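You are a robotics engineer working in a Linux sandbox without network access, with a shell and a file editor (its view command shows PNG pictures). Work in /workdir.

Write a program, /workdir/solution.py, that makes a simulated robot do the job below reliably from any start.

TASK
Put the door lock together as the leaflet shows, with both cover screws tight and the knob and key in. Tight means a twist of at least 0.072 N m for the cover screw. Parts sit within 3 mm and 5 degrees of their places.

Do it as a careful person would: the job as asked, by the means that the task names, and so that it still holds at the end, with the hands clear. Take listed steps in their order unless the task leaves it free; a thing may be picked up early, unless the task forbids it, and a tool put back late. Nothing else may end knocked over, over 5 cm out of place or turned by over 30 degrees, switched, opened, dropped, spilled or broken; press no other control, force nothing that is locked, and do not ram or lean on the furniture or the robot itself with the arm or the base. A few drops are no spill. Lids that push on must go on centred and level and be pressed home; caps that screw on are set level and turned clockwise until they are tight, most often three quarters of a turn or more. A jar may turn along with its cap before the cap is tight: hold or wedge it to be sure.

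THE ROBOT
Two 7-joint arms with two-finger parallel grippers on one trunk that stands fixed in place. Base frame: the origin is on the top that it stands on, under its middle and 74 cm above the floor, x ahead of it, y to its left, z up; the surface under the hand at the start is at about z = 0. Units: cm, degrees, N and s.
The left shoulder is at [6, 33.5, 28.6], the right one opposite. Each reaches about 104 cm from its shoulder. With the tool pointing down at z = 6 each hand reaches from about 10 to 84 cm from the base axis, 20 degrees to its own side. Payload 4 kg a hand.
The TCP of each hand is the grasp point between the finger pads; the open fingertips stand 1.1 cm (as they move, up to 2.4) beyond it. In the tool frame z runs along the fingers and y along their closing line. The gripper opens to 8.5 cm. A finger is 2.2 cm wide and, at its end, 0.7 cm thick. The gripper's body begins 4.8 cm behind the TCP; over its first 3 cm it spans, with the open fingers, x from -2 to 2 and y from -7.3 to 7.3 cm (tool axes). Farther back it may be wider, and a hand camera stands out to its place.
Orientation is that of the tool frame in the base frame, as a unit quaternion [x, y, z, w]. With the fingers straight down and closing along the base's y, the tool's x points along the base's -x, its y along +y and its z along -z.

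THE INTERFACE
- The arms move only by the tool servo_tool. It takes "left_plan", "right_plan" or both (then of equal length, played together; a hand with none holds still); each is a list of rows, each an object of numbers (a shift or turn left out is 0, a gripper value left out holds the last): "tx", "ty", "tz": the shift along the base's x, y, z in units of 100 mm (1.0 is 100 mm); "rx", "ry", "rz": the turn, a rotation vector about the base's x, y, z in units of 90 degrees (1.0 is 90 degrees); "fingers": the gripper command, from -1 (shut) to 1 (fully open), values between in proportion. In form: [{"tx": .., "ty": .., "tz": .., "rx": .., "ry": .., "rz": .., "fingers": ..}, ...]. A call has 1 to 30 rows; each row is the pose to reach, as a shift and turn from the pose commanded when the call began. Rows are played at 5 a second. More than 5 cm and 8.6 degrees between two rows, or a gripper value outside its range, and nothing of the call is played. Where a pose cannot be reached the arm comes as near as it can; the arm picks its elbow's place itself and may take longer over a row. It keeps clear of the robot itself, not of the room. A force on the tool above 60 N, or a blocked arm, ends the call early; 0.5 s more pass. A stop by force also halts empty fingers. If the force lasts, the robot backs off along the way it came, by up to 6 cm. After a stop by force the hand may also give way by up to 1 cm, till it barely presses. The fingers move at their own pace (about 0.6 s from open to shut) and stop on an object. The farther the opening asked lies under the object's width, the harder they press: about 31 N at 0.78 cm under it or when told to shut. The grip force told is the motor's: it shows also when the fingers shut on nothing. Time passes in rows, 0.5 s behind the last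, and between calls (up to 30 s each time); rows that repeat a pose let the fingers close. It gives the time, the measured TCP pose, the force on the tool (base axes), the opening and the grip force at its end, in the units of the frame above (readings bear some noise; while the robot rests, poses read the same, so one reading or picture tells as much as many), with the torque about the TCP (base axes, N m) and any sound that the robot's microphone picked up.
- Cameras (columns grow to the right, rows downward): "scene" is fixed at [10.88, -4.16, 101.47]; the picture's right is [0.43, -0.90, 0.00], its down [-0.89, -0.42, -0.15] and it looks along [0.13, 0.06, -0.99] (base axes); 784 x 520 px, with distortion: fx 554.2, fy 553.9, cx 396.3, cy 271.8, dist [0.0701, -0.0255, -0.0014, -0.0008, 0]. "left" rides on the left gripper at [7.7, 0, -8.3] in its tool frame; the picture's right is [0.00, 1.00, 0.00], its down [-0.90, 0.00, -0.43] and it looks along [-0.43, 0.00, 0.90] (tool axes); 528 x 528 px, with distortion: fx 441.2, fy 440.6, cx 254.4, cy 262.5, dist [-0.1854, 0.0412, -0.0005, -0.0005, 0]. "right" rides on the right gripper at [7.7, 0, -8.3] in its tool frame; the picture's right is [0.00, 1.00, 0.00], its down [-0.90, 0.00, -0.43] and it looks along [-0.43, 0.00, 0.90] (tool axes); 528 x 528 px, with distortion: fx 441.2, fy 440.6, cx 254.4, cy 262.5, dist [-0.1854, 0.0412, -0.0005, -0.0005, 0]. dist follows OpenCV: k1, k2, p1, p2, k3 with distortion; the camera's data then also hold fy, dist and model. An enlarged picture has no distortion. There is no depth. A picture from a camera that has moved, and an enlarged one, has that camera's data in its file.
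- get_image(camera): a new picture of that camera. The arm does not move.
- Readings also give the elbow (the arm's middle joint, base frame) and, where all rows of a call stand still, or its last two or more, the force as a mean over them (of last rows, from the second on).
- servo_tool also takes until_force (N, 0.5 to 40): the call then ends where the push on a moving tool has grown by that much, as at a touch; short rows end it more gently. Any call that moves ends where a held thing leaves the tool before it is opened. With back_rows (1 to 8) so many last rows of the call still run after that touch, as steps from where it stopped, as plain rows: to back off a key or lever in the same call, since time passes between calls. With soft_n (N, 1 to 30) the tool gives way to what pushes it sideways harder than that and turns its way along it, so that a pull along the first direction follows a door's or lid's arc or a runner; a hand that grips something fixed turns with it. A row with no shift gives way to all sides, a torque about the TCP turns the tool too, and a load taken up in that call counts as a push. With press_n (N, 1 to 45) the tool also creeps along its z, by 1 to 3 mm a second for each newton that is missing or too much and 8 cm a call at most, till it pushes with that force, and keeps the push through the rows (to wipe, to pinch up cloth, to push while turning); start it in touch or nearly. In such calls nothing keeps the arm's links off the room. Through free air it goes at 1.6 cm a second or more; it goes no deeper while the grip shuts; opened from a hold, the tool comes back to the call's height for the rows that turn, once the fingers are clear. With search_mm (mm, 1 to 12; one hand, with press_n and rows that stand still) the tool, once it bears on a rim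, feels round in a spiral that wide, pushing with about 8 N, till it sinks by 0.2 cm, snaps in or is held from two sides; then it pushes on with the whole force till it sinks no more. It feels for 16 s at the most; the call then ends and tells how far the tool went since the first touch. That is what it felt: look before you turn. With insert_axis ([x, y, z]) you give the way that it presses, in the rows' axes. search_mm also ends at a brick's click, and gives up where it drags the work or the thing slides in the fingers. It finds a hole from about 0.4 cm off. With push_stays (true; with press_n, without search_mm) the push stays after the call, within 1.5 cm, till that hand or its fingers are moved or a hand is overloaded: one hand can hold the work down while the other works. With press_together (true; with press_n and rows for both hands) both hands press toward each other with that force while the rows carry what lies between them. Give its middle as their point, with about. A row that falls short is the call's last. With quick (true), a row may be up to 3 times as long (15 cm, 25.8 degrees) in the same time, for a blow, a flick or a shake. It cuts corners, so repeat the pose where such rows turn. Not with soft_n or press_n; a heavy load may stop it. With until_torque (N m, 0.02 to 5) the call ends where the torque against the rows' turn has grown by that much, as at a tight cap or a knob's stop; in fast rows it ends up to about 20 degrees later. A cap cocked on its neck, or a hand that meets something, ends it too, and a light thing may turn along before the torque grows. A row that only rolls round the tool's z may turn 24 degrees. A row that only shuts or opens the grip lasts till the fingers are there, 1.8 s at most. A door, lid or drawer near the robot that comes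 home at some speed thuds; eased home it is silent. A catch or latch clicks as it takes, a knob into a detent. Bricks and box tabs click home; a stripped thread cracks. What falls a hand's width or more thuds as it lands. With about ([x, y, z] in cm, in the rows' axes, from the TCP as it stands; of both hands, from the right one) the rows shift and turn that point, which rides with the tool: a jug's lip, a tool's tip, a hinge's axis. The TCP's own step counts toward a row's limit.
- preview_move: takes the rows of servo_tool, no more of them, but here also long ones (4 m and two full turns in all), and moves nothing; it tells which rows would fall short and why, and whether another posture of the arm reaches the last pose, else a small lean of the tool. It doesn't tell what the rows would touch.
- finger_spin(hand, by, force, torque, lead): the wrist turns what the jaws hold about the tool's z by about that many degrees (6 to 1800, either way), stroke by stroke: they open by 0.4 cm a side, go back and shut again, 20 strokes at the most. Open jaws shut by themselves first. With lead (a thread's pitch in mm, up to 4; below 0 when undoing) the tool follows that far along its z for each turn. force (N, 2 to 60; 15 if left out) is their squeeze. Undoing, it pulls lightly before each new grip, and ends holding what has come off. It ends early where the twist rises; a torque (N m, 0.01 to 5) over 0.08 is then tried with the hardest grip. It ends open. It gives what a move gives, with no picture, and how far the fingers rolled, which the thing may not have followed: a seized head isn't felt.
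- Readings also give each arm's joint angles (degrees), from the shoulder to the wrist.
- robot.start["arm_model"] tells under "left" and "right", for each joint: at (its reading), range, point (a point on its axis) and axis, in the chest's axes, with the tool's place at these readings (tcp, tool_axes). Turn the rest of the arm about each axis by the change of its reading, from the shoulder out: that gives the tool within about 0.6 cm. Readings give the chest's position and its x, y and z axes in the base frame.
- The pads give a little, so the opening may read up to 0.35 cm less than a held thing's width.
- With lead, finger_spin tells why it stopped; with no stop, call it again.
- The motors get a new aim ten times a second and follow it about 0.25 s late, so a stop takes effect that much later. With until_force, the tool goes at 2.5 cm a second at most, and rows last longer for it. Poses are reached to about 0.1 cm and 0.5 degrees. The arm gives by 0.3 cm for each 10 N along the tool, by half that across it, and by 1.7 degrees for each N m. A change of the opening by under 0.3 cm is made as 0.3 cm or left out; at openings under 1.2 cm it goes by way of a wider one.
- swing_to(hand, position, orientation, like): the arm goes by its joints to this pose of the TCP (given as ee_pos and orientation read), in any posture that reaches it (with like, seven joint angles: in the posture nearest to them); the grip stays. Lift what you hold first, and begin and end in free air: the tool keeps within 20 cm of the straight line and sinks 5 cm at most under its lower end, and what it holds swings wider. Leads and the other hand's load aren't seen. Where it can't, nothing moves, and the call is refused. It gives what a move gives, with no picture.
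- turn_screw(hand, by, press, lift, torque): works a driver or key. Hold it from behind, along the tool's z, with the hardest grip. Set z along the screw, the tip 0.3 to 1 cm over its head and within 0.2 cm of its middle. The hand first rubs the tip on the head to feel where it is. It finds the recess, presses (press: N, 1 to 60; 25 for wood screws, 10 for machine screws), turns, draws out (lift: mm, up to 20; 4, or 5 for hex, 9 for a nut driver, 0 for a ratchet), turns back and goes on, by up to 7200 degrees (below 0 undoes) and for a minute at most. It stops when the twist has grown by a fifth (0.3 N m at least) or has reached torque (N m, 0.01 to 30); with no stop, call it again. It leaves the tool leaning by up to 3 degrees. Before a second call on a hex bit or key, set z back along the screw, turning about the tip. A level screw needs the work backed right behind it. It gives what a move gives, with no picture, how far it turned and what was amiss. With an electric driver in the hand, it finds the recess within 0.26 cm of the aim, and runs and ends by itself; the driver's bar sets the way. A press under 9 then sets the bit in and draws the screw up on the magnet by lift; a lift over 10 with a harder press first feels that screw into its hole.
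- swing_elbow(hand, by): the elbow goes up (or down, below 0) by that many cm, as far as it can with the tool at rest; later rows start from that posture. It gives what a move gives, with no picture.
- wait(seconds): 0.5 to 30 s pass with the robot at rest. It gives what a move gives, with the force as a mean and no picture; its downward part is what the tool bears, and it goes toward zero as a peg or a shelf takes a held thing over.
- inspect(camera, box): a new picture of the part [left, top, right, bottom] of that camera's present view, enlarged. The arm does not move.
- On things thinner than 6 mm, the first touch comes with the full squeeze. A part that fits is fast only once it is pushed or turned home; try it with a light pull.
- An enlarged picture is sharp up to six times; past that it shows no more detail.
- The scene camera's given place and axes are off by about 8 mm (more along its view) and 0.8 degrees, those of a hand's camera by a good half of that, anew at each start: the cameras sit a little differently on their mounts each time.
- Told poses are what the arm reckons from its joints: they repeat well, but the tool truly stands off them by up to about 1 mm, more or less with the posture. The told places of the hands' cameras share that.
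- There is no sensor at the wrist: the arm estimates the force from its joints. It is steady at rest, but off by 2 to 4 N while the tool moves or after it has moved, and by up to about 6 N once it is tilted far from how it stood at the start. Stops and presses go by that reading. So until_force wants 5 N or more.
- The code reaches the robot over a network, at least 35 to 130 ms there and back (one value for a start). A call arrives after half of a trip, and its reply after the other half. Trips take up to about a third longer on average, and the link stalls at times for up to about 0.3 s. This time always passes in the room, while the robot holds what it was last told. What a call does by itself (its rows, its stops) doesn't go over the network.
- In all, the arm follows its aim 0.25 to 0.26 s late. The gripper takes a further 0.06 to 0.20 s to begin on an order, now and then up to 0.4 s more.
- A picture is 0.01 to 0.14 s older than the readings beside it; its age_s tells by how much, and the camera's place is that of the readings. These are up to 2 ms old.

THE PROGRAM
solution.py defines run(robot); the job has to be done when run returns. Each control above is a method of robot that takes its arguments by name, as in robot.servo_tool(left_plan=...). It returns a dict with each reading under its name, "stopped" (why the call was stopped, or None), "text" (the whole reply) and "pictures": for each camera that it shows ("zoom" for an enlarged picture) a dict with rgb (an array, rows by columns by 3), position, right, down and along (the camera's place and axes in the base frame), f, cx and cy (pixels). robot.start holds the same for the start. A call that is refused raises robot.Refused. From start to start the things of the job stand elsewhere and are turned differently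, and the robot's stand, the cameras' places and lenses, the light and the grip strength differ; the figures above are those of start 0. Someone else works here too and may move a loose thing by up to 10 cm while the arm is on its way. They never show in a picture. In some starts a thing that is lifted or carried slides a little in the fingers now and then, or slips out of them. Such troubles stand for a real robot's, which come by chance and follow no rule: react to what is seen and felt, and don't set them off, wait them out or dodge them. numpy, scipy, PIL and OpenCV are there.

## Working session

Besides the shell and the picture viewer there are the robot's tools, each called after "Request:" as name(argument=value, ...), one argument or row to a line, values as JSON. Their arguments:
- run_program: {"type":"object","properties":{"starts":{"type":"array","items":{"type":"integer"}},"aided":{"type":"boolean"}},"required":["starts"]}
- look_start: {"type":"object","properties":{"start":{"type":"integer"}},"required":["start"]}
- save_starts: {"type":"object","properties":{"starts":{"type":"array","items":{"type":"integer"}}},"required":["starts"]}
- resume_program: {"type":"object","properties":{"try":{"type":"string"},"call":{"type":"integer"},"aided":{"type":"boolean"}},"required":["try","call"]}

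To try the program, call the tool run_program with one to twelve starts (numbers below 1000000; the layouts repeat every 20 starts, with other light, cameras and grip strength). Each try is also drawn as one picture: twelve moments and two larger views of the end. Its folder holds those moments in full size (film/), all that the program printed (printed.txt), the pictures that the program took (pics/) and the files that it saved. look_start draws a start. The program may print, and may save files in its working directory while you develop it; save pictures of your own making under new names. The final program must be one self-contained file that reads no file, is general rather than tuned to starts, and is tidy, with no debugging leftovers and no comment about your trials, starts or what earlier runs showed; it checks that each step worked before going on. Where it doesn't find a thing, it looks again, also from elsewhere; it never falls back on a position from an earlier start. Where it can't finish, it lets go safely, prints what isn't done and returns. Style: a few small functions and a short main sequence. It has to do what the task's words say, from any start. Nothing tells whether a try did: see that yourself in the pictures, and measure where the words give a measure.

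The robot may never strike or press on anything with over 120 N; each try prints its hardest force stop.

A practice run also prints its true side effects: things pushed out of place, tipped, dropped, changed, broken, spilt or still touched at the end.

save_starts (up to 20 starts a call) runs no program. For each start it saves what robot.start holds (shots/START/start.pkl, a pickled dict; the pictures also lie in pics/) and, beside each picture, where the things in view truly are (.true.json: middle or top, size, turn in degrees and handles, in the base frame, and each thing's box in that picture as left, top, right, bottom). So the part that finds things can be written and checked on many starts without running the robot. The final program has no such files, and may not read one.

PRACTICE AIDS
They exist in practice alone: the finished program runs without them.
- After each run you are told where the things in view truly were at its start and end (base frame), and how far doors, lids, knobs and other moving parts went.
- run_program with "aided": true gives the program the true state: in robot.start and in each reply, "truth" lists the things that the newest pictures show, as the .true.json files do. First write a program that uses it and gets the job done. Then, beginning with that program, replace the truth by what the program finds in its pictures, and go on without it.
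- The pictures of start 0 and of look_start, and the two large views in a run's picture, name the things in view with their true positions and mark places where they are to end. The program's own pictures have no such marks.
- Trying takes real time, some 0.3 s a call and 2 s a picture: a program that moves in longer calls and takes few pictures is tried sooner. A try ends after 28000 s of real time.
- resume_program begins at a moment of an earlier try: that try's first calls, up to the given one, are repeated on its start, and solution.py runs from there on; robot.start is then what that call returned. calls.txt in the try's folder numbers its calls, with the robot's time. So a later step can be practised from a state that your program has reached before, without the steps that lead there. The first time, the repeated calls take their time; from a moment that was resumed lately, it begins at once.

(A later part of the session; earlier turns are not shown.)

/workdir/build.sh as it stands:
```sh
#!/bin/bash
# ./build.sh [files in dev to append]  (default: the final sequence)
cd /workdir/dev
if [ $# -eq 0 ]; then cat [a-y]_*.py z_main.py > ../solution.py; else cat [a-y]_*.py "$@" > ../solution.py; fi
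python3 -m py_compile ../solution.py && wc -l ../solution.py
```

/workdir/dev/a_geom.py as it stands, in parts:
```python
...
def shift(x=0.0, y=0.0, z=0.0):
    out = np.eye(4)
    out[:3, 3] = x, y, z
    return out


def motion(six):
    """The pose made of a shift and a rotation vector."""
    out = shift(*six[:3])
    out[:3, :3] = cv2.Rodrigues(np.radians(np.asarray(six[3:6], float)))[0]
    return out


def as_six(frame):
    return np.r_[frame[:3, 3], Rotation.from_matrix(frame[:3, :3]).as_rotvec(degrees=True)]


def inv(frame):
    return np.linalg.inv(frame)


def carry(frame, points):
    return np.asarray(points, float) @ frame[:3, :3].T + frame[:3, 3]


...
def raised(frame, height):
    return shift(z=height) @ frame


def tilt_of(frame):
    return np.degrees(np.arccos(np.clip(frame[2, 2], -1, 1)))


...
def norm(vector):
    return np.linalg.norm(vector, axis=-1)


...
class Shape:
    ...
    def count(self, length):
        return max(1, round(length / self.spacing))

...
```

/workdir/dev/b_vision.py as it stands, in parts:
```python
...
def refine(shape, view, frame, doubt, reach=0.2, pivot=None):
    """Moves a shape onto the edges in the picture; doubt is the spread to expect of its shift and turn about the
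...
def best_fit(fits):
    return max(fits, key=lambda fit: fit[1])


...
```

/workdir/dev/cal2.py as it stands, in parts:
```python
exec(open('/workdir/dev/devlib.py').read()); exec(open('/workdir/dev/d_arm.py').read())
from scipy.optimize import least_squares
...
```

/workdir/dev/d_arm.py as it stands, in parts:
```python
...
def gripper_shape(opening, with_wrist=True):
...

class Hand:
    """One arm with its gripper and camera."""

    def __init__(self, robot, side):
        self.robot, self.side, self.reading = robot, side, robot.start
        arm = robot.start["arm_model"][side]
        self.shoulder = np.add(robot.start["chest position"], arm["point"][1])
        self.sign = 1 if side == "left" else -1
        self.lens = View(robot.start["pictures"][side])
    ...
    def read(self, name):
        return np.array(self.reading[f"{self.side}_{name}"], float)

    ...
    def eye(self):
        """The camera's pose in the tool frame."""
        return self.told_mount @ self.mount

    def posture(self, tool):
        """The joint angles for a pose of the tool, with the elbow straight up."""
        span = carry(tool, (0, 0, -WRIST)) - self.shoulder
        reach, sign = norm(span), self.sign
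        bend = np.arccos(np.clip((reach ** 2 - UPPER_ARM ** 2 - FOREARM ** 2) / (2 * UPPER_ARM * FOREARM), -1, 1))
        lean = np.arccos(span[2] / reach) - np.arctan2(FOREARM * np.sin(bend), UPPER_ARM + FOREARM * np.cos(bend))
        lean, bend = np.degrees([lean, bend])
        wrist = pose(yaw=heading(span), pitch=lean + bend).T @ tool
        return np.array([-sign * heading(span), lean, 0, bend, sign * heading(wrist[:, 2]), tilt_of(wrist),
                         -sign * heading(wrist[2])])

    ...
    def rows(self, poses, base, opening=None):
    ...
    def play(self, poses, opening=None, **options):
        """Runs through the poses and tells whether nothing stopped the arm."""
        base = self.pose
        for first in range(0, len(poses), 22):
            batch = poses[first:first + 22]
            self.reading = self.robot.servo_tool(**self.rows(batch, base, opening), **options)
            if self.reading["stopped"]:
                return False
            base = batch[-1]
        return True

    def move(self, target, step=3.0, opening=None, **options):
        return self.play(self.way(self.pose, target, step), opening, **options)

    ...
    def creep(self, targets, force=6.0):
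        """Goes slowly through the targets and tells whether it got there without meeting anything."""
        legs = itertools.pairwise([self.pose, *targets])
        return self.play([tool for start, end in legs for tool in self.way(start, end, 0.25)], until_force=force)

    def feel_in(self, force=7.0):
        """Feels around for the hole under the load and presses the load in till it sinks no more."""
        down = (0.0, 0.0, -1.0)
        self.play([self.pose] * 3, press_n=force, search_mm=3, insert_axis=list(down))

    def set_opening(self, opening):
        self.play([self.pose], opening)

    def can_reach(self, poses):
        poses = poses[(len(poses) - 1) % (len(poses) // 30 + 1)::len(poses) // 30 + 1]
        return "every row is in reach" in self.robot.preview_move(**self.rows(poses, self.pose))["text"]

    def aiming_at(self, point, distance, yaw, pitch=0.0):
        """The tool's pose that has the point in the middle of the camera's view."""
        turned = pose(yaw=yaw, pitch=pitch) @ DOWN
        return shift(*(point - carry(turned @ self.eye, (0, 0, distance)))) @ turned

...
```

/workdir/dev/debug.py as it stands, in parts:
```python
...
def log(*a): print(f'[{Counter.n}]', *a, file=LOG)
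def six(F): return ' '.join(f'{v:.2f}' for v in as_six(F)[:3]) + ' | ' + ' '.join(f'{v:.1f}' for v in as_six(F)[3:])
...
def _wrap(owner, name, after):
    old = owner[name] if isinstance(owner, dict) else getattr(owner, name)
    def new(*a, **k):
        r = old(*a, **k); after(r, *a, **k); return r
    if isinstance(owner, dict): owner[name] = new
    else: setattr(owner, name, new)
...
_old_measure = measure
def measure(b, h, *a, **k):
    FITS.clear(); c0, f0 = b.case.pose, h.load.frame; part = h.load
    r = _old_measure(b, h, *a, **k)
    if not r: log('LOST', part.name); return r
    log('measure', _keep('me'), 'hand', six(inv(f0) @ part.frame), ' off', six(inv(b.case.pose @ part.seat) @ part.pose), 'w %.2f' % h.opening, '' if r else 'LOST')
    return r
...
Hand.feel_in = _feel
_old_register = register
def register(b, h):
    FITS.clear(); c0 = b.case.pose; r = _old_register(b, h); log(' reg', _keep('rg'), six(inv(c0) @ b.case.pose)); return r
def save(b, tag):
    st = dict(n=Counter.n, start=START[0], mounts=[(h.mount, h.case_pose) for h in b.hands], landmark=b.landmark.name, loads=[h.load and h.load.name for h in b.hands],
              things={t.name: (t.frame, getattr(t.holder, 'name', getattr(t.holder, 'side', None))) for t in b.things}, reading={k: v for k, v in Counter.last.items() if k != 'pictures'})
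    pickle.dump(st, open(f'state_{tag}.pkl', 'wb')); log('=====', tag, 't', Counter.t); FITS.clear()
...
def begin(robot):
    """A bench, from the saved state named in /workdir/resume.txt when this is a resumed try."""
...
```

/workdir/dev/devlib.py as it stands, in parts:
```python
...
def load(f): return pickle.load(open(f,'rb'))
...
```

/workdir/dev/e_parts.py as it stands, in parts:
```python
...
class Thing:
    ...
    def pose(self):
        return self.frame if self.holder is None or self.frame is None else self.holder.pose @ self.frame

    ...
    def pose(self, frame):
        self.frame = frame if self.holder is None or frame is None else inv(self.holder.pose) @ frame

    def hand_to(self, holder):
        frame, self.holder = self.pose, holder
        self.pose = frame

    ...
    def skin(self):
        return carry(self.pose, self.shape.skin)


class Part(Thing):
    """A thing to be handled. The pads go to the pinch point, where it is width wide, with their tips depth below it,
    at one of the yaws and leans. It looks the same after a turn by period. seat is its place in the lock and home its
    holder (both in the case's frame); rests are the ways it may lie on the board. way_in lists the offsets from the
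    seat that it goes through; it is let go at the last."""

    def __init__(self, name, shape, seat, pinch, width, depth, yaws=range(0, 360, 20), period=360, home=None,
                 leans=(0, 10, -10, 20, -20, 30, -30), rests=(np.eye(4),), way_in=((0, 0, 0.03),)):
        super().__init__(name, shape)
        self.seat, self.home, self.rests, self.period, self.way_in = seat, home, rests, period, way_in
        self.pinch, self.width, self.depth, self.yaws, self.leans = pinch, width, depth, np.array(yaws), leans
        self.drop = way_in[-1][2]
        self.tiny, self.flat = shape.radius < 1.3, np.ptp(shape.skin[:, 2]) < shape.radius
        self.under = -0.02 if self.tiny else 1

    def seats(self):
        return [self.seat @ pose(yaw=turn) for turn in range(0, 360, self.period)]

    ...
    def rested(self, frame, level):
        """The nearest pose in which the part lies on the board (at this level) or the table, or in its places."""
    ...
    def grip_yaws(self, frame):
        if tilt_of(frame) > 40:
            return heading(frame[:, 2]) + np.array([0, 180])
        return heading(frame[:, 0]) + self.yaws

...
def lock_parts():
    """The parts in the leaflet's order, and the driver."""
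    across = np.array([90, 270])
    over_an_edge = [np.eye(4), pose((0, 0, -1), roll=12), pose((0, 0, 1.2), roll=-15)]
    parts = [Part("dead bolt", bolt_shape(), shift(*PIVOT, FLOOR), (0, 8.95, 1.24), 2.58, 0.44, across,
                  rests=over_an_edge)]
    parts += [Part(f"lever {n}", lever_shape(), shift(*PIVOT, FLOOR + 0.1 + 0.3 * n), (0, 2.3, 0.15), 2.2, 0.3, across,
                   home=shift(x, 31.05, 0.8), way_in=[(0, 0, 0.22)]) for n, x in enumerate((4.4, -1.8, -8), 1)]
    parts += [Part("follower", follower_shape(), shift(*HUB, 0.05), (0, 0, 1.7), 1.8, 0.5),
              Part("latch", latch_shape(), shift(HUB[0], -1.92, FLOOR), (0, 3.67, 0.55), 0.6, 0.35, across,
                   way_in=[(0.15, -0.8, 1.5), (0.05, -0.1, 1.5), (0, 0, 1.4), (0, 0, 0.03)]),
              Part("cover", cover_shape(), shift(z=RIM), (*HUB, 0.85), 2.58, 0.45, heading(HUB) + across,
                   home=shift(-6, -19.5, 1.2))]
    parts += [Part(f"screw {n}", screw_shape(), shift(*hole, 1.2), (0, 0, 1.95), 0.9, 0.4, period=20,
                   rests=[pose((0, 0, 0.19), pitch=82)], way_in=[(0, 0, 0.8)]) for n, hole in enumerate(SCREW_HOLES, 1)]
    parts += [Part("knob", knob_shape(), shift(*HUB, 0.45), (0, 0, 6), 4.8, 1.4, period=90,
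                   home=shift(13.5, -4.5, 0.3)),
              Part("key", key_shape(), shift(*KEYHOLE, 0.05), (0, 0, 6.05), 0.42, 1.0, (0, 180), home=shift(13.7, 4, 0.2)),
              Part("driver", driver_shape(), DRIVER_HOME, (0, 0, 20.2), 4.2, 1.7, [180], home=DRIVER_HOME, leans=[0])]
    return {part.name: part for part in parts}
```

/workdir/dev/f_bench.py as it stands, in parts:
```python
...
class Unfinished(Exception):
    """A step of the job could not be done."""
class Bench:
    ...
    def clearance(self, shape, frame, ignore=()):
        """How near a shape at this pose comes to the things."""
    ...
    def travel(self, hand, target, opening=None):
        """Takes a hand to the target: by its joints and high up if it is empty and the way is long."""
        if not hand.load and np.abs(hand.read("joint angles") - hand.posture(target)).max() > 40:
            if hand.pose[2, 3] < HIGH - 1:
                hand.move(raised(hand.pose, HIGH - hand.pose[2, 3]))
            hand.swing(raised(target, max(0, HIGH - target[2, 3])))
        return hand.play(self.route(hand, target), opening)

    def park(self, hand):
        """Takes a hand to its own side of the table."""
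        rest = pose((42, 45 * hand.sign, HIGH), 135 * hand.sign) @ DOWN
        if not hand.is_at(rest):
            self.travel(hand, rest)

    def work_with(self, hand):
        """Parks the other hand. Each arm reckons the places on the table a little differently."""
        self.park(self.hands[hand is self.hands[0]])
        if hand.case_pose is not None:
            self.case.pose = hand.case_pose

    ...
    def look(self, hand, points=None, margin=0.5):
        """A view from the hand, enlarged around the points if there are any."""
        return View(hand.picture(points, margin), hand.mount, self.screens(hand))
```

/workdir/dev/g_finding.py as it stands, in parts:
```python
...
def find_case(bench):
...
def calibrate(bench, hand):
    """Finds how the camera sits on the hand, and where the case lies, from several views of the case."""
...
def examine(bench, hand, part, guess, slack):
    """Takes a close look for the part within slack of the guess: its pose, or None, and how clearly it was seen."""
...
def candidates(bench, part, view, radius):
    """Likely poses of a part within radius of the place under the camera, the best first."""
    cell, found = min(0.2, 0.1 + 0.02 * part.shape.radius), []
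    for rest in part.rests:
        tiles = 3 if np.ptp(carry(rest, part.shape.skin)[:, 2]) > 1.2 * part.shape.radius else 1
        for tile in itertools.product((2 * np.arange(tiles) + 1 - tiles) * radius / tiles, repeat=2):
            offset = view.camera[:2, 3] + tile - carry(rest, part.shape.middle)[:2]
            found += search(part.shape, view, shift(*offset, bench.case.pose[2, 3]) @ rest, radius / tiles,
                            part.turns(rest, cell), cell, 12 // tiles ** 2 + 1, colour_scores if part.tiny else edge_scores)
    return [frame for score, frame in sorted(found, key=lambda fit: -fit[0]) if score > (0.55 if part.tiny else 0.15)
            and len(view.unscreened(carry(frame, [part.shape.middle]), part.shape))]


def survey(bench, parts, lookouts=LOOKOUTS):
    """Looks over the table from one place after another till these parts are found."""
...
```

```bash
cd /workdir && cp -r dev tmp/dev_bak1 && python3 - <<'E'
import re
def sub(f, a, b, n=1):
    s=open(f).read(); assert s.count(a)>=1, (f,a); open(f,'w').write(s.replace(a,b) if n==0 else s.replace(a,b,n))
f='dev/e_parts.py'
sub(f,'''holder (both in the case's frame); rests are the ways it may lie on the board. way_in lists the offsets from the
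    seat that it goes through; it is let go at the last."""''','''holder (both in the case's frame); rests are the ways it may lie on the board. It is let go drop above its seat,
    and comes there through the offsets in way_in."""''')
sub(f,'''rests=(np.eye(4),), way_in=((0, 0, 0.03),)):''','''rests=(np.eye(4),), drop=0.03, way_in=((0, 0, 0),)):''')
sub(f,'''        self.drop = way_in[-1][2]
''','''        self.drop = drop
''')
sub(f,'''    def seats(self):
        return [self.seat @ pose(yaw=turn) for turn in range(0, 360, self.period)]''','''    def goals(self):
        """The poses (case frame) in which it may be let go over its seat."""
        return [self.seat @ pose((0, 0, self.drop), turn) for turn in range(0, 360, self.period)]''')
sub(f,'way_in=[(0, 0, 0.22)]','drop=0.22')
sub(f,'(0, 0, 1.4), (0, 0, 0.03)]','(0, 0, 1.4), (0, 0, 0)]')
sub(f,'way_in=[(0, 0, 0.8)]','drop=0.8')
f='dev/d_arm.py'
sub(f,'''class Hand:''','''class Dropped(Exception):
    """The thing in a hand has left it."""


class Hand:''')
sub(f,'''            self.reading = self.robot.servo_tool(**self.rows(batch, base, opening), **options)
''','''            self.reading = self.robot.servo_tool(**self.rows(batch, base, opening), **options)
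            if self.load and not self.holds(self.load):
                raise Dropped
''')
sub(f,'''    def posture(self, tool):''','''    def holds(self, part):
        return self.opening > max(0.12, part.width - 0.6)

    def posture(self, tool):''')
s=open(f).read(); a=s.index('    def can_reach'); b=s.index('    def aiming_at')
s=s[:a]+'''    def run_driver(self):
        """Runs the driver in the hand on the screw under its tip and tells whether it ended with the screw tight."""
        self.reading = self.robot.turn_screw(hand=self.side, by=3600, press=10, lift=4, torque=0.12)
        return "twist has grown" in (self.reading["stopped"] or "")

'''+s[b:]
open(f,'w').write(s)
f='dev/g_finding.py'
sub(f,'''    return [frame for score, frame in sorted(''','''    if part.home is not None and norm((bench.case.pose @ part.home - view.camera)[:2, 3]) < radius:
        found.append((1.0, bench.case.pose @ part.home))
    return [frame for score, frame in sorted(''')
E
cat > dev/h_handling.py <<'E'


# ---------------------------------------------------------------- choosing a grip

RIGHTING_LEANS = (-27, -34)
ROOM_TO_GRIP, ROOM_TO_LET_GO = 1.6, 0.45


def room_at(bench, part, tool, opening):
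    """How freely the gripper comes down to this pose."""
    gripper = gripper_shape(round(opening, 1))
    return min(bench.clearance(gripper, raised(tool, height), [part]) for height in (0, 1, 2.5, 5))


def effort(hand, tool):
    """A cost that grows steeply as the arm's joints near their limits at this pose."""
    strain = max(hand.strain([tool, raised(tool, 8)]), 0.7)
    return strain + 10 * max(0, strain - 0.92) if strain < 1.04 else np.inf


def grips(bench, part, start, goals):
    """The grips on the part at start with which an arm reaches a goal: cost, grip, and the tool's poses there."""
    leans = RIGHTING_LEANS if tilt_of(start) > tilt_of(goals[0]) + 40 else part.leans
    for hand, yaw, lean in itertools.product(bench.hands, part.grip_yaws(start), leans):
        taking = part.grip(start, yaw, lean)
        least = effort(hand, taking)

        def cost(setting):
            return (max(least, effort(hand, setting)) + norm((setting @ hand.eye - bench.case.pose)[:2, 3]) / 50
                    + abs(hand.posture(taking)[6] - hand.posture(setting)[6]) / 1500)

        if least < np.inf:
            settings = sorted((bench.case.pose @ goal @ inv(start) @ taking for goal in goals), key=cost)
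            total = cost(settings[0]) + abs(lean - leans[0]) / 80 + norm(start[:3, 3] - hand.shoulder) / 300
            yield total, (start, hand, yaw, lean), taking, [tool for tool in settings if effort(hand, tool) < np.inf]


def plan(bench, part, starts, goals):
    """The start, hand, yaw, lean and opening that take the part to one of the goals most easily, or None."""
    options = sorted((grip for start in starts for grip in grips(bench, part, start, goals)), key=lambda grip: grip[0])
    for extra, margin in ((ROOM_TO_GRIP, 0.3), (ROOM_TO_GRIP, -0.05), (0.7, -0.05)):
        for _, grip, taking, settings in options:
            if settings and room_at(bench, part, taking, part.width + extra) > min(margin, part.under) and any(
                    room_at(bench, part, tool, part.width + ROOM_TO_LET_GO) > min(margin, part.under)
                    for tool in settings):
                return *grip, part.width + extra
    return None


def free_places(bench, part):
    """Poses in which the part could be laid on the open side of the board, the same way up as now."""
    lying = inv(pose(bench.case.pose[:3, 3])) @ part.rested(part.pose, bench.case.pose[2, 3])
    lying[:2, 3] = 0
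    places = [bench.case.pose @ pose((x, y, 0.03), yaw) @ lying
              for x, y, yaw in itertools.product((-4, 4), (14, 22), range(0, 360, 45))]
    return [place for place in places if bench.clearance(part.shape, place, [part, bench.board]) > 1.5]


def next_move(bench, part):
    """The goals and the grip for the part's next move: to its seat, or else to a place that allows a better grip."""
    goals = part.goals()
    grip = plan(bench, part, [part.pose], goals)
    if not grip and (later := plan(bench, part, free_places(bench, part), goals)):
        goals = [inv(bench.case.pose) @ later[0]]
        grip = plan(bench, part, [part.pose], goals)
    if not grip:
        raise Unfinished(f"no hand can take the {part.name} to its place")
    return goals, grip[1:]
E
cat > dev/i_moves.py <<'E'


# ---------------------------------------------------------------- picking and placing

HELD = np.array([0.15, 0.06, 0.04, 1, 2, 1.5])
SLIPPED = (0.3, 0.06, 0.3, 6, 8, 3)


def pick(bench, part, hand, yaw, lean, opening):
    """Takes hold of the part and tells whether that worked."""
    bench.work_with(hand)
    grip = part.grip(part.pose, yaw, lean)
    clear = part.skin[:, 2].max() - carry(grip, gripper_shape(round(opening, 1)).skin)[:, 2].min() + 0.8
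    bench.travel(hand, raised(grip, clear + 5), opening)
    for slack in (2.0, 0.5):
        before = part.middle
        part.pose, _ = examine(bench, hand, part, part.pose, slack)
        if part.frame is None or norm(part.middle - before) > 1.2:
            return False
        grip = part.grip(part.pose, yaw, lean)
        hand.move(raised(grip, clear), step=1.5)
    hand.creep([grip])
    if hand.pose[2, 3] < grip[2, 3] + 0.2:
        hand.set_opening(0)
        if hand.holds(part) and hand.opening < part.width + 0.2:
            hand.load = part
            part.hand_to(hand)
            return True
    let_go(bench, hand, opening, clear)
    return False


def let_go(bench, hand, opening, rise):
    if hand.load:
        hand.load.hand_to(bench.case)
        hand.load = None
    hand.set_opening(opening)
    hand.move(raised(hand.pose, rise), step=1.0)


def measure(bench, hand):
    """Measures the lock and the held part from the same place."""
    part = hand.load
    register(bench, hand)
    view = bench.look(hand, part.skin, 0.8)
    pivot = hand.pose @ shift(*carry(part.frame, part.pinch))
    turns, doubt = ((-30, 0, 30), HELD + (0, 0, 0, 0, 0, 12)) if part.period == 90 else ((0,), HELD)
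    found, share = best_fit(refine(part.shape, view, part.pose @ pose(yaw=turn), doubt, reach, pivot)
                            for turn in turns for reach in (0.12, 0.3))
    if share < 0.7:
        slides = itertools.product((-0.3, 0, 0.3), (0,), (0, 0.4), (-12, 0, 12), (-10, 0, 10), (0,))
        slid = best_fit(refine(part.shape, view, pivot @ motion(slide) @ inv(pivot) @ found, SLIPPED, 0.3, pivot)
                        for slide in slides)
        found, share = best_fit([(found, share + 0.1), slid])
    if share > 0.4:
        part.pose = found


def tool_for(bench, hand, goal, *offset):
    """The tool's pose that has its load at this offset from a goal."""
    return bench.case.pose @ shift(*offset) @ goal @ inv(hand.load.frame)


def best_goal(bench, hand, goals):
    """The goal to which the hand brings its load most easily."""
    def cost(goal):
        tool = tool_for(bench, hand, goal)
        room = room_at(bench, hand.load, tool, hand.load.width + ROOM_TO_LET_GO)
        return effort(hand, tool) + norm(as_six(inv(hand.pose) @ tool)[3:]) / 600 - 3 * min(room, 0.3)

    return min(goals, key=cost)


def line_up(bench, hand, goals, x, y, height):
    """Brings the load by sight to this offset from the handiest of the goals, and returns that goal."""
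    bench.travel(hand, tool_for(bench, hand, best_goal(bench, hand, goals), x, y, height + 1.5))
    for rise in (1.5, 0):
        measure(bench, hand)
        goal = best_goal(bench, hand, goals)
        hand.move(tool_for(bench, hand, goal, x, y, height + rise), step=1.0)
        if rise:
            hand.move(tool_for(bench, hand, goal, x, y, height), step=0.5)
    return goal


def is_at(bench, part, goal):
    """Whether the part is at this pose (case frame)."""
    goal = bench.case.pose @ goal
    off, axes = part.middle - carry(goal, part.shape.middle), (goal - part.pose)[:3, 0 if part.period == 360 else 2:3]
    return norm(off[:2]) < 0.25 and abs(off[2]) < 0.3 and np.degrees(norm(axes.T).max()) < 3.5


def place(bench, hand, goals):
    """Brings the held part to one of the goals and lets go."""
    part = hand.load
    x, y, lowest = part.way_in[0]
    entry = next((height for height in np.arange(lowest + 0.3, 9, 0.1)
                  if bench.clearance(part.shape, bench.case.pose @ shift(x, y, height) @ goals[0], [part]) > 0.2), 9)
    for _ in range(4):
        goal = line_up(bench, hand, goals, x, y, entry)
        hand.creep([tool_for(bench, hand, goal, *offset) for offset in part.way_in])
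        if not part.flat and hand.pose[2, 3] > tool_for(bench, hand, goal)[2, 3] + 0.25:
            hand.feel_in()
        measure(bench, hand)
        if is_at(bench, part, goal):
            let_go(bench, hand, part.width + ROOM_TO_LET_GO, entry + 4)
            part.pose = part.rested(part.pose, bench.case.pose[2, 3])
            return
        hand.move(raised(hand.pose, tool_for(bench, hand, goal, 0, 0, entry)[2, 3] - hand.pose[2, 3]), step=0.5)
    raise Unfinished(f"the {part.name} does not go in")
E
cat > dev/j_steps.py <<'E'


# ---------------------------------------------------------------- the steps of the job

SCREW_LENGTH, DRIVEN_TIP = 2.2, 2.9


def take(bench, part):
    """Finds the part and picks it up; returns the hand and the goals of the move."""
    for _ in range(5):
        survey(bench, [part])
        if part.frame is None:
            raise Unfinished(f"the {part.name} was not found")
        goals, (hand, yaw, lean, opening) = next_move(bench, part)
        if part.hides_lock:
            bench.work_with(hand)
            bench.travel(hand, raised(bench.case.pose @ goals[0] @ inv(part.pose) @ part.grip(part.pose, yaw, lean), 5))
            register(bench, hand)
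        if pick(bench, part, hand, yaw, lean, opening):
            return hand, goals
    raise Unfinished(f"the {part.name} could not be picked up")


def find_fallen(bench, hand):
    """Looks for the part that has left the hand, first where it fell."""
    part = hand.load
    x, y, _ = part.middle
    let_go(bench, hand, part.width + ROOM_TO_GRIP, 2)
    part.frame = None
    survey(bench, [part], [(x, y)])


def fit(bench, part):
    """Brings a part to its seat, by way of a new grip if need be, and sees that it lies there."""
    for _ in range(6):
        hand, goals = take(bench, part)
        try:
            place(bench, hand, goals)
        except Dropped:
            find_fallen(bench, hand)
            continue
        register(bench, hand)
        part.pose, _ = examine(bench, hand, part, part.pose, 0.5)
        if part.frame is not None and is_at(bench, part, part.seat):
            return
    raise Unfinished(f"the {part.name} could not be fitted")


def tighten(bench, hand, screw):
    """Runs a screw down with the driver in the hand, till the clutch lets go with the head on the cover."""
    heads = [screw.seat @ pose((0, 0, SCREW_LENGTH), yaw) for yaw in range(0, 360, 20)]
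    for _ in range(4):
        line_up(bench, hand, heads, 0, 0, 0.6)
        tight = hand.run_driver()
        measure(bench, hand)
        down = (inv(bench.case.pose) @ hand.load.pose)[2, 3] < DRIVEN_TIP
        hand.move(raised(hand.pose, 2.5), step=1.0)
        if tight and down:
            return
    raise Unfinished(f"{screw.name} is not tight")


def drive_screws(bench):
    """Takes the driver, tightens both screws and puts it back where it stood."""
    driver = bench.parts["driver"]
    hand, _ = take(bench, driver)
    stood = driver.pose
    for name in ("screw 1", "screw 2"):
        tighten(bench, hand, bench.parts[name])
    place(bench, hand, [inv(bench.case.pose) @ raised(stood, driver.drop)])


def look_around(bench):
    find_case(bench)
    for hand in bench.hands:
        calibrate(bench, hand)
    bench.parts["knob"].frame = None
    survey(bench, bench.parts.values())


def put_cover_on(bench):
    fit(bench, bench.parts["cover"])
    bench.landmark = bench.parts["cover"]


def job(bench):
    """The steps in the leaflet's order: what is to be done, and the function that does it."""
    def fitting(*names):
        return [(name, functools.partial(fit, bench, bench.parts[name])) for name in names]

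    return [("finding the parts", functools.partial(look_around, bench)),
            *fitting("dead bolt", "lever 1", "lever 2", "lever 3", "follower", "latch"),
            ("cover", functools.partial(put_cover_on, bench)), *fitting("screw 1", "screw 2"),
            ("tightening", functools.partial(drive_screws, bench)), *fitting("knob", "key")]
E
python3 - <<'E'
def sub(f, a, b, n=1):
    s=open(f).read(); assert s.count(a)>=1, (f,a); open(f,'w').write(s.replace(a,b) if n==0 else s.replace(a,b,n))
sub('/workdir/dev/e_parts.py','''        self.under = -0.02 if self.tiny else 1
''','''        self.under, self.hides_lock = -0.02 if self.tiny else 1, self.flat and shape.radius > 8
''')
f='/workdir/dev/debug.py'
sub(f,'''    r = _old_measure(b, h, *a, **k)
    if not r: log('LOST', part.name); return r
''','''    r = _old_measure(b, h, *a, **k)
''')
sub(f,", '' if r else 'LOST')",")")
sub(f,"_old_register = register","""_wrap(Hand, 'run_driver', lambda r, h: log('driver', r, h.reading['stopped'], h.reading.get('heard')))
_old_fallen = find_fallen
def find_fallen(b, h):
    log('DROPPED', h.load.name, six(inv(b.case.pose) @ h.load.pose), 'w', h.opening, h.reading.get('heard')); return _old_fallen(b, h)
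_old_register = register""")
E
cat > dev/exp11.py <<'E'

def run(robot):
    b, done = begin(robot)
    steps = [(n.replace(' ', ''), f) for n, f in job(b)]
    if done: steps = steps[[n for n, _ in steps].index(done) + 1:]
    try:
        for n, f in steps:
            f(); save(b, n)
        print('all done')
    except (Unfinished, Dropped) as e:
        print('unfinished', n, repr(e)); log('unfinished', n, repr(e)); return
    for h in b.hands: b.park(h)
E
./build.sh debug.py exp11.py; grep -n "=====" runs/016_start6/log.txt runs/017_start6/log.txt runs/018_start6/log.txt; ls runs/016_start6 runs/017_start6; cat dev/exp8.py
```

```text
1450 ../solution.py
runs/016_start6/log.txt:16:[275] ===== latch t 450.2
runs/016_start6/log.txt:47:[324] ===== cover t 493.3
runs/016_start6:
calls.txt
film
film.png
fits
log.txt
pics
printed.txt
solution.py
state_cover.pkl
state_latch.pkl

runs/017_start6:
calls.txt
film
film.png
fits
log.txt
pics
printed.txt
solution.py

def run(robot):
    b, done = begin(robot); rng = np.random.default_rng(1)
    for h in b.hands[::-1]:
        b.make_room_for(h); c = b.case.middle; y0 = heading(c - h.shoulder) + 180; n = 0
        for z, yaws in ((14, (-140, -70, 0, 70, 140)), (8, (-90, 90))):
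            for yaw in yaws:
                T = pose((c[0], c[1], z), y0 + yaw) @ DOWN
                h.move(raised(h.pose, 32 - h.pose[2, 3])); h.swing(raised(T, 32 - z)); h.move(T, opening=6.0)
                dump(f'{h.side}_y{n}', b.look(h), tool=h.pose, w=h.opening, case=b.case.pose, joints=h.read('joint angles')); n += 1
        for n, w in enumerate((7.0, 4.0, 1.5)):
            h.set_opening(w); dump(f'{h.side}_p{n}', b.look(h, carry(h.pose, [(x, y, z) for x in (-1.1, 1.1) for y in (-w/2-.7, w/2+.7) for z in (-1.5, 2.4)]), .3), tool=h.pose, w=h.opening)
        # stiction: rows relative to the commanded pose, no correction
        T = h.pose
        def rel(steps, **k):
            h.reading = h.robot.servo_tool(**{h.side + '_plan': [dict(tx=s[0]/10, ty=s[1]/10, tz=s[2]/10) for s in steps]}, **k)
        cum = np.zeros(3)
        for name, zs in (('hop', (0.3, 0.6, 0.6, 0.4, 0.2, 0.0)), ('big', (1, 2, 2, 1.5, 1, .5, .25, 0.0)), ('direct', (0, 0))):
            for d in ((0, 0), (0, 0), (.05, 0), (0, 0), (0, .05), (-.1, 0), (0, -.1), (.05, .05), (0, 0)):
                rel([(d[0], d[1], z) for z in zs]); cum[:2] += d
                log(h.side, name, cum[:2].round(2), 'err', ((h.pose - T)[:3, 3] - cum).round(3), as_six(h.pose @ inv(T))[3:].round(2))
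```

```bash
cd /workdir && echo /workdir/runs/016_start6/state_cover.pkl > resume.txt
```

```text
(no output)
```

Request:
resume_program(
  try="016_start6",
  call=324,
  aided=true,
)

```text
start 6: the program crashed; ended at 540 s after 13 calls; force stops 0; side effects: none; picture: runs/023_start6/film.png
truly, at the start (base frame, cm): dead bolt middle [21.5, 12.3, 1.9], turned 177.0 degrees; lock lever middle [26.0, 26.2, 2.0], turned -90.0 degrees; lock lever middle [32.2, 26.2, 2.0], turned -90.0 degrees; lock lever middle [38.4, 26.2, 2.0], turned -90.0 degrees; latch follower middle [38.6, 17.0, 2.2], turned -39.0 degrees; spring latch middle [47.2, 14.2, 1.9], turned -73.0 degrees; lock cover middle [28.0, -26.0, 2.9], turned -90.0 degrees; door knob middle [45.5, -15.6, 4.8], turned -5.0 degrees; door key middle [47.7, -2.5, 4.8], turned -90.0 degrees; cover screw middle [48.5, -22.8, 1.3], turned -79.0 degrees; cover screw middle [51.7, -0.6, 1.3], turned 41.0 degrees; electric cross screwdriver middle [46.9, -31.5, 16.9], turned -90.0 degrees; way bar (green end pushed in: it drives in; red: o middle [46.4, -31.5, 11.8], slid to 0.5 (shut -0.5, open 0.5); lock leaflet middle [63.7, -6.5, 13.3], turned -90.0 degrees; lock work board middle [36.5, -6.5, 2.3], turned -90.0 degrees; lock case middle [34.0, -6.5, 2.5], turned -90.0 degrees
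truly, at the end (base frame, cm): dead bolt middle [31.6, -2.5, 2.3], turned -90.0 degrees; latch follower middle [36.4, -9.3, 2.3], turned -90.0 degrees; spring latch middle [36.4, -4.2, 2.3], turned -90.0 degrees; lock cover middle [33.9, -6.5, 4.0], turned -90.0 degrees; door knob middle [45.5, -15.6, 4.8], turned -5.0 degrees; door key middle [47.7, -2.5, 4.8], turned -90.0 degrees; cover screw middle [48.8, -23.4, 1.3], turned -47.0 degrees; cover screw middle [51.7, -0.6, 1.3], turned 41.0 degrees; electric cross screwdriver shaft middle [47.0, -31.5, 6.5], turned to -0.0 degrees (shut 0.0, open 360.0); tool block middle [47.0, -31.5, 4.5], turned -90.0 degrees; way bar (green end pushed in: it drives in; red: o middle [46.4, -31.5, 11.8], slid to 0.5 (shut -0.5, open 0.5); electric cross screwdriver middle [46.9, -31.5, 16.9], turned -90.0 degrees; lock leaflet middle [63.7, -6.5, 13.3], turned -90.0 degrees; lock work board middle [36.5, -6.5, 2.3], turned -90.0 degrees; lock case middle [33.9, -6.5, 2.5], turned -90.0 degrees; cross screwdriver middle [34.0, -41.5, 2.5], turned 0.0 degrees
truly, parts that move: way bar (green end pushed in: it drives in; red: o slides from -5 (shut) to 5 (open) mm: 5 at the start, 5 to 5 on the way, 5 at the end; electric cross screwdriver shaft turns from 0 (shut) to 360 (open) degrees: -0 at the start, -0 to -0 on the way, -0 at the end
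Traceback (most recent call last):
  File "solution.py", line 1289, in fit
    place(bench, hand, goals)
    ~~~~~^^^^^^^^^^^^^^^^^^^^
  File "solution.py", line 1241, in place
    goal = line_up(bench, hand, goals, x, y, entry)
  File "solution.py", line 1217, in line_up
    bench.travel(hand, tool_for(bench, hand, best_goal(bench, hand, goals), x, y, height + 1.5))
    ~~~~~~~~~~~~^^^^^^^^^^^^^^^^^^^^^^^^^^^^^^^^^^^^^^^^^^^^^^^^^^^^^^^^^^^^^^^^^^^^^^^^^^^^^^^^
  File "solution.py", line 1368, in new
    r = old(*a, **k); after(r, *a, **k); return r
  File "solution.py", line 919, in travel
    return hand.play(self.route(hand, target), opening)
           ~~~~~~~~~^^^^^^^^^^^^^^^^^^^^^^^^^^^^^^^^^^^
  File "solution.py", line 698, in play
    raise Dropped
<run_path>.Dropped

During handling of the above exception, another exception occurred:

Traceback (most recent call last):
  File "solution.py", line 1446, in run
    f(); save(b, n)
    ~^^
  File "solution.py", line 1291, in fit
    find_fallen(bench, hand)
    ~~~~~~~~~~~^^^^^^^^^^^^^
  File "solution.py", line 1419, in find_fallen
    log('DROPPED', h.load.name, six(inv(b.case.pose) @ h.load.pose), 'w', h.opening, h.reading.get('heard')); return _old_fallen(b, h)
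                                                                                                                     ~~~~~~~~~~~^^^^^^
  File "solution.py", line 1281, in find_fallen
    survey(bench, [part], [(x, y)])
    ~~~~~~^^^^^^^^^^^^^^^^^^^^^^^^^
  File "solution.py", line 1066, in survey
    hand = go_above(bench, x, y)
  File "solution.py", line 956, in go_above
    hand = bench.hands[y < 0]
           ~~~~~~~~~~~^^^^^^^
TypeError: list indices must be integers or slices, not numpy.bool
```

```bash
cd /workdir; cat runs/023_start6/log.txt | grep -v " reg " | cut -c1-260
```

```text
[324] PLAN screw 1 none
[324] PLAN screw 1 -4.00 22.00 0.22 | -27.1 78.8 31.2 left [218.2 -27.    2.5]
[324] PLAN screw 1 13.63 -17.05 0.19 | -26.9 78.8 31.0 right [218.  -10.    2.5]
[329] examine screw 1 r 0.91 0.91 13.72 -16.97 0.22 | -27.2 78.7 31.3 0.85
[331] examine screw 1 r 0.95 0.95 13.76 -16.97 0.30 | -27.8 78.6 32.0 0.85
[333] creep 1.53 True left [ 0.03 -0.05  0.05] F [-0.8  1.2  0.7]
[334] shut 0.72 42.4
[334] pick True w [3.07, 0.72]
[335]   STOP servo_tool stopped in row 1 (right hand): the held thing left the tool; the commanded pose is now the
[335] DROPPED screw 1 13.74 -17.02 1.92 | -27.7 78.1 32.1 w 0.0 None
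```

```bash
cd /workdir && sed -i 's/hand = bench.hands\[y < 0\]/hand = bench.hands[int(y < 0)]/' dev/g_finding.py && ./build.sh debug.py exp11.py; grep -h -E "shut|pick" runs/017_start6/log.txt runs/018_start6/log.txt
```

```text
1450 ../solution.py
[334] pick True w [3.07, 0.88]
[359] pick False w [2.48, 1.41]
[372] pick True w [0.88, 1.41]
[330] pick False w [1.31, 1.68]
[387] pick False w [1.31, 5.79]
```

Request:
resume_program(
  try="016_start6",
  call=324,
  aided=true,
)

```text
start 6: the program ran to its end; ended at 765 s after 131 calls; force stops 0; side effects: none; picture: runs/024_start6/film.png
truly, at the start (base frame, cm): dead bolt middle [21.5, 12.3, 1.9], turned 177.0 degrees; lock lever middle [26.0, 26.2, 2.0], turned -90.0 degrees; lock lever middle [32.2, 26.2, 2.0], turned -90.0 degrees; lock lever middle [38.4, 26.2, 2.0], turned -90.0 degrees; latch follower middle [38.6, 17.0, 2.2], turned -39.0 degrees; spring latch middle [47.2, 14.2, 1.9], turned -73.0 degrees; lock cover middle [28.0, -26.0, 2.9], turned -90.0 degrees; door knob middle [45.5, -15.6, 4.8], turned -5.0 degrees; door key middle [47.7, -2.5, 4.8], turned -90.0 degrees; cover screw middle [48.5, -22.8, 1.3], turned -79.0 degrees; cover screw middle [51.7, -0.6, 1.3], turned 41.0 degrees; electric cross screwdriver middle [46.9, -31.5, 16.9], turned -90.0 degrees; way bar (green end pushed in: it drives in; red: o middle [46.4, -31.5, 11.8], slid to 0.5 (shut -0.5, open 0.5); lock leaflet middle [63.7, -6.5, 13.3], turned -90.0 degrees; lock work board middle [36.5, -6.5, 2.3], turned -90.0 degrees; lock case middle [34.0, -6.5, 2.5], turned -90.0 degrees
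truly, at the end (base frame, cm): dead bolt middle [31.4, -0.2, 2.3], turned -89.0 degrees; latch follower middle [36.3, -7.0, 2.3], turned -89.0 degrees; spring latch middle [36.2, -2.0, 2.3], turned -90.0 degrees; lock cover middle [33.8, -4.3, 4.0], turned -88.0 degrees; door knob middle [46.3, -16.2, 2.6], turned -8.0 degrees; door key middle [47.6, 0.0, 4.8], turned -87.0 degrees; cover screw middle [37.6, -14.2, 1.3], turned 29.0 degrees; cover screw middle [51.6, 1.9, 1.3], turned 42.0 degrees; lock case middle [33.8, -4.2, 2.5], turned -89.0 degrees; lock work board middle [36.4, -4.1, 2.3], turned -89.0 degrees; tool block middle [47.2, -29.0, 4.5], turned -89.0 degrees; lock leaflet middle [66.1, -5.5, 13.3], turned -88.0 degrees; cross screwdriver middle [34.4, -39.2, 2.5], turned 1.0 degrees
truly, parts that move: way bar (green end pushed in: it drives in; red: o slides from -5 (shut) to 5 (open) mm: 5 at the start, 5 to 5 on the way, 5 at the end
unfinished screw1 Unfinished('no hand can take the screw 1 to its place')
```

```bash
cd /workdir; cat runs/024_start6/log.txt | grep -v " reg " | cut -c1-200
```

```text
[324] PLAN screw 1 none
[324] PLAN screw 1 -4.00 22.00 0.22 | -27.1 78.8 31.2 left [218.2 -27.    2.5]
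[324] PLAN screw 1 13.63 -17.05 0.19 | -26.9 78.8 31.0 right [218.  -10.    2.5]
[329] examine screw 1 r 0.92 0.92 13.73 -16.96 0.23 | -27.2 78.7 31.3 0.85
[331] examine screw 1 r 0.95 0.95 13.77 -16.96 0.31 | -27.8 78.6 32.0 0.85
[333] creep 1.65 True left [-0.06 -0.05 -0.06] F [-0.7  1.6  0.6]
[334] shut 0.88 42.7
[334] pick True w [3.07, 0.88]
[338] measure 0.72 0.85 hand -0.16 -0.05 -0.08 | 0.5 3.7 -0.1  off -4.04 17.43 0.94 | -27.9 82.4 30.1 w 0.88
[342] measure 0.90 0.91 hand -0.09 -0.00 0.02 | -0.2 1.9 0.0  off -3.99 17.43 -0.65 | -28.4 80.3 31.0 w 0.88
[344] creep 0.30 True left [-0.01  0.01  0.06] F [-0.5 -1.1  1.4]
[346] measure 0.94 0.94 hand -0.00 -0.00 0.03 | -0.0 -0.1 -0.0  off -3.98 17.53 -0.92 | -27.1 78.4 31.3 w 0.88
[350] examine screw 1 r 0.89 0.89 -3.97 21.95 0.25 | -27.5 78.6 31.6 0.88
[350] PLAN screw 1 -3.97 21.95 0.25 | -27.5 78.6 31.6 left [218.5 -27.    2.5]
[356] examine screw 1 l 0.94 0.94 -3.80 21.98 0.27 | -27.2 78.7 31.3 0.92
[358] examine screw 1 l 0.95 0.95 -3.73 22.01 0.31 | -27.6 78.6 31.8 0.91
[360] creep 1.63 True left [-0.02  0.03  0.02] F [ 0.9 -0.3  0.6]
[361] shut 0.0 34.9
[363] pick False w [2.48, 1.36]
[363] PLAN screw 1 -3.73 22.01 0.31 | -27.6 78.6 31.8 left [219.  -27.    2.5]
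[365] examine screw 1 l 0.64 0.90 -4.19 22.22 0.30 | -10.7 81.5 12.3 0.89
[367] examine screw 1 l 0.94 0.94 -4.09 22.13 0.33 | -11.4 81.4 13.1 0.91
[369] creep 1.67 True left [-0.    0.01  0.03] F [-1.4 -1.8 -1.4]
[370] shut 0.0 32.1
[372] pick False w [2.48, 1.36]
[372] PLAN screw 1 -4.09 22.13 0.33 | -11.4 81.4 13.1 left [196.2 -27.    2.5]
[374] examine screw 1 l 0.40 0.82 -4.27 23.19 0.36 | 19.2 80.4 -22.1 0.83
[376] examine screw 1 l 0.95 0.95 -4.26 23.01 0.36 | 18.4 80.6 -21.1 0.90
[378] creep 1.61 True left [-0.07  0.01  0.03] F [-1.5 -0.8  0.1]
[379] shut 0.0 34.5
[381] pick False w [2.48, 1.36]
[381] PLAN screw 1 -4.26 23.01 0.36 | 18.4 80.6 -21.1 left [154.5 -27.    2.5]
[383] examine screw 1 l 0.38 0.68 -3.57 19.73 0.27 | -65.1 62.2 74.8 0.75
[383] pick False w [2.48, 1.36]
[383] PLAN screw 1 -3.57 19.73 0.27 | -65.1 62.2 74.8 right [272.8 -27.    2.5]
[390] examine screw 1 r 0.92 0.92 -3.66 19.97 0.29 | -65.6 61.9 75.3 0.87
[392] examine screw 1 r 0.92 0.92 -3.64 19.99 0.32 | -65.6 61.9 75.3 0.85
[394] creep 1.72 True left [-0.03 -0.02 -0.01] F [0.7 0.8 0.8]
[395] shut 0.88 42.8
[395] pick True w [2.48, 0.88]
[396] travel r [35.9 -2.9  7.7] err 0.09 0.1 [ -3  76 -56  75  10  82 117] drift 56
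[398] measure 0.78 0.89 hand -0.05 0.06 0.08 | -1.2 2.2 0.4  off 0.04 -0.11 2.97 | -3.5 -1.2 160.6 w 0.88
[402] measure 0.88 0.88 hand 0.01 0.02 0.01 | -0.1 -0.2 0.1  off -0.01 0.03 1.47 | 0.2 -0.2 160.1 w 0.88
[404]   STOP servo_tool stopped in row 3 (right hand): the force on the tool changed by as much as was asked; the 
[404] creep 0.67 False left [ 0.07 -0.02  0.37] F [-3.1 -1.1  0.2]
[405] feel went [-0.23 -0.15  0.  ] F [ 2.2 -1.2  7.5] t: 663.5 left_ee_pos: [42.01, 45.06, 32.02] left_orientation: [0.924, -0.383, -0.003, 0.0] left_ft_force: [-1.0, -1.8, 2.1] left_mean force: [-1.
[407] measure 0.81 0.84 hand -0.07 -0.08 0.06 | -0.6 3.4 0.2  off -0.09 -0.07 1.21 | -5.5 -0.0 159.3 w 0.88
[409] travel r [36.1 -2.9  7.4] err 0.44 0.2 [ -3  80 -56  72   8  86 117] drift 55
[411] measure 0.81 0.84 hand -0.08 -0.03 0.03 | -1.3 3.4 0.5  off -0.22 -0.01 2.72 | -4.8 -1.0 159.6 w 0.88
[419] measure 0.96 0.94 hand 0.02 -0.02 0.01 | 1.1 0.1 -0.3  off -0.61 -0.38 2.85 | 8.1 2.4 -152.8 w 0.83
[428] creep 2.36 True left [-0.01 -1.15  0.83] F [-0.8 -0.4 10.6]
[429] DROPPED screw 1 -0.81 3.46 2.29 | 6.2 3.6 -85.3 w 0.0 None
[436] examine screw 1 r 0.34 0.34 4.18 -10.22 0.20 | 59.6 65.6 -68.4 NO
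[437] examine screw 1 r 0.27 0.27 12.28 -6.12 0.21 | 59.6 65.6 -68.4 NO
[438] examine screw 1 r 0.23 0.25 12.61 -9.52 0.21 | -67.2 60.8 77.2 NO
[439] examine screw 1 r 0.38 0.38 12.55 -2.43 0.21 | -59.0 65.9 67.8 NO
[443] examine screw 1 l 0.35 0.41 17.44 4.81 0.21 | -111.8 12.0 128.5 NO
[444] examine screw 1 l 0.25 0.25 3.33 9.47 0.20 | -98.0 32.0 112.7 NO
[445] examine screw 1 l 0.31 0.16 12.87 -9.85 0.19 | -67.2 60.8 77.3 NO
[446] examine screw 1 l 0.26 0.26 12.79 -3.37 0.20 | -59.1 65.9 68.0 NO
[454] examine screw 1 r 0.38 0.38 12.33 -6.20 0.21 | 59.6 65.6 -68.4 NO
[455] examine screw 1 r 0.86 0.86 4.38 -8.37 0.20 | -99.2 30.7 114.0 0.76
[455] PLAN screw 1 none
[455] PLAN screw 1 -4.00 22.00 0.22 | -39.8 74.9 45.8 left [236.3 -27.    2.5]
[455] PLAN screw 1 none
[455] unfinished screw1 Unfinished('no hand can take the screw 1 to its place')
```

View /workdir/runs/024_start6/film.png

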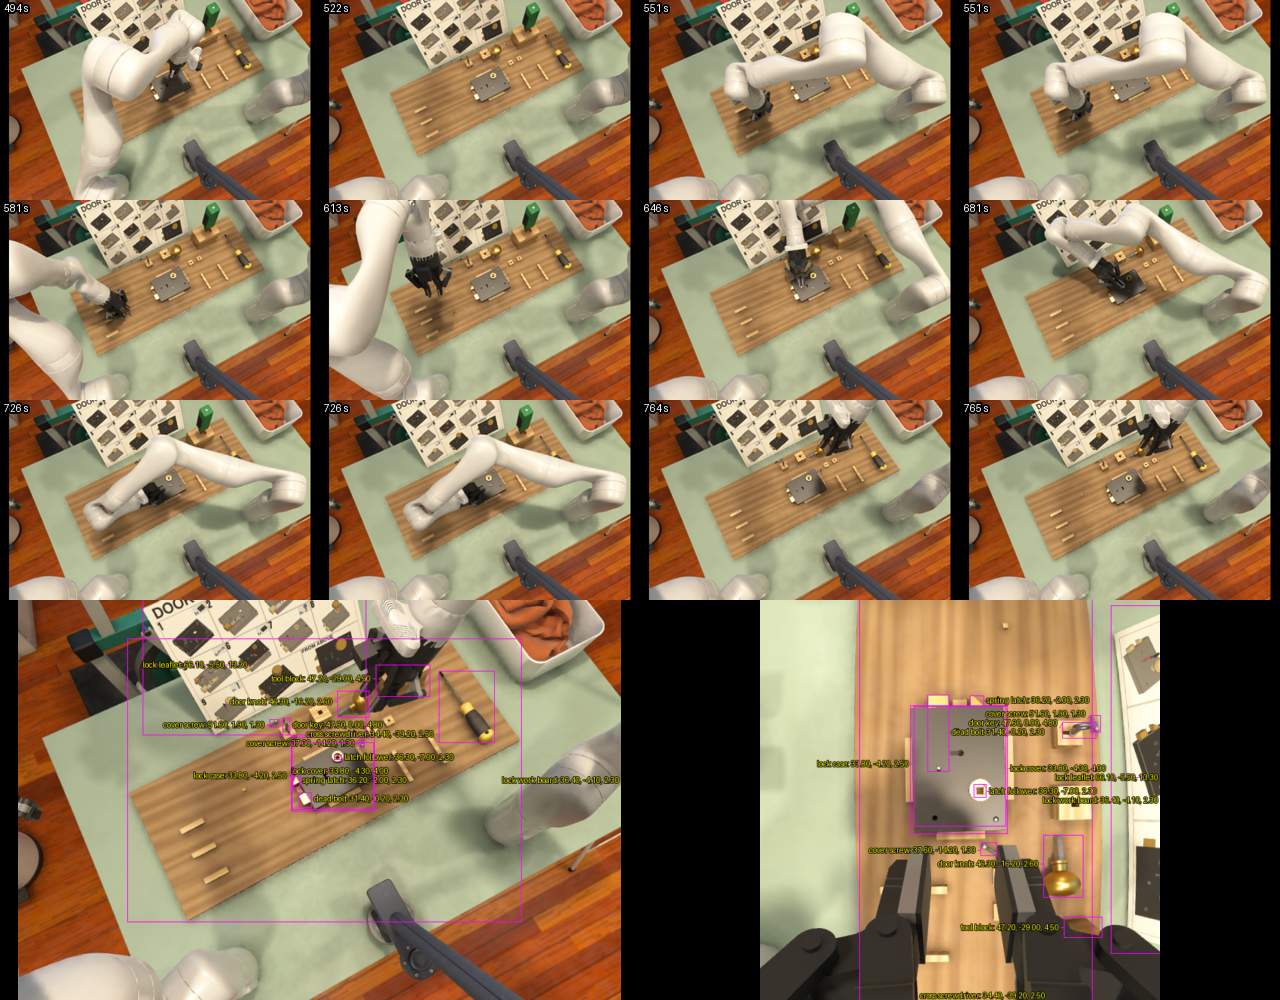

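```bash
cd /workdir && sed -n '395,432p' runs/024_start6/calls.txt | cut -c1-220; grep " reg " runs/024_start6/log.txt; ls runs/024_start6/fits | tr '\n' ' '
```

```text
395 639.7 s servo_tool
396 639.9 s get_image
397 640.1 s inspect
398 641.7 s servo_tool
399 643.1 s servo_tool
400 643.2 s get_image
401 643.4 s inspect
402 644.8 s servo_tool
403 646.3 s servo_tool
404 663.5 s servo_tool
405 663.6 s get_image
406 663.9 s inspect
407 664.8 s servo_tool
408 667.6 s servo_tool
409 667.7 s get_image
410 667.9 s inspect
411 672.6 s servo_tool
412 673.6 s servo_tool
413 674.8 s servo_tool
414 676.2 s servo_tool
415 677.6 s servo_tool
416 679.0 s servo_tool
417 679.1 s get_image
418 679.4 s inspect
419 680.8 s servo_tool
420 681.9 s servo_tool
421 684.5 s servo_tool
422 688.5 s servo_tool
423 693.6 s servo_tool
424 698.6 s servo_tool
425 703.6 s servo_tool
426 706.2 s servo_tool
427 709.2 s servo_tool
428 726.0 s servo_tool
429 727.5 s servo_tool
430 728.5 s servo_tool
431 729.4 s servo_tool
432 735.2 s swing_to
[337]  reg 0.00 0.00 0.00 0.00 0.00 | -0.0 0.0 0.0
[341]  reg 0.00 0.00 0.00 0.00 0.00 | -0.0 0.0 0.0
[345]  reg 0.00 0.00 0.00 0.00 0.00 | -0.0 0.0 0.0
[349]  reg 0.00 0.00 0.00 0.00 0.00 | -0.0 0.0 0.0
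[397]  reg 0.91 0.90 0.03 0.04 0.03 | 0.0 0.0 -0.3
[401]  reg 0.88 0.87 -0.01 -0.02 0.01 | 0.0 0.0 -0.0
[406]  reg 0.85 0.85 0.03 -0.01 0.01 | 0.0 0.0 -0.3
[410]  reg 0.78 0.82 -0.00 -0.04 0.08 | 0.0 0.0 0.9
[418]  reg 0.19 0.22 0.00 -0.00 0.00 | -0.0 -0.0 0.0
329_ex0.pkl 331_ex0.pkl 337_rg0.pkl 338_me0.pkl 341_rg0.pkl 342_me0.pkl 345_rg0.pkl 346_me0.pkl 349_rg0.pkl 350_ex0.pkl 356_ex0.pkl 358_ex0.pkl 365_ex0.pkl 367_ex0.pkl 374_ex0.pkl 376_ex0.pkl 383_ex0.pkl 390_ex0.pkl 392_ex0.pkl 397_rg0.pkl 398_me0.pkl 401_rg0.pkl 402_me0.pkl 406_rg0.pkl 407_me0.pkl 410_rg0.pkl 411_me0.pkl 418_rg0.pkl 419_me0.pkl 436_ex0.pkl 437_ex0.pkl 438_ex0.pkl 439_ex0.pkl 443_ex0.pkl 444_ex0.pkl 445_ex0.pkl 446_ex0.pkl 454_ex0.pkl 455_ex0.pkl 
```

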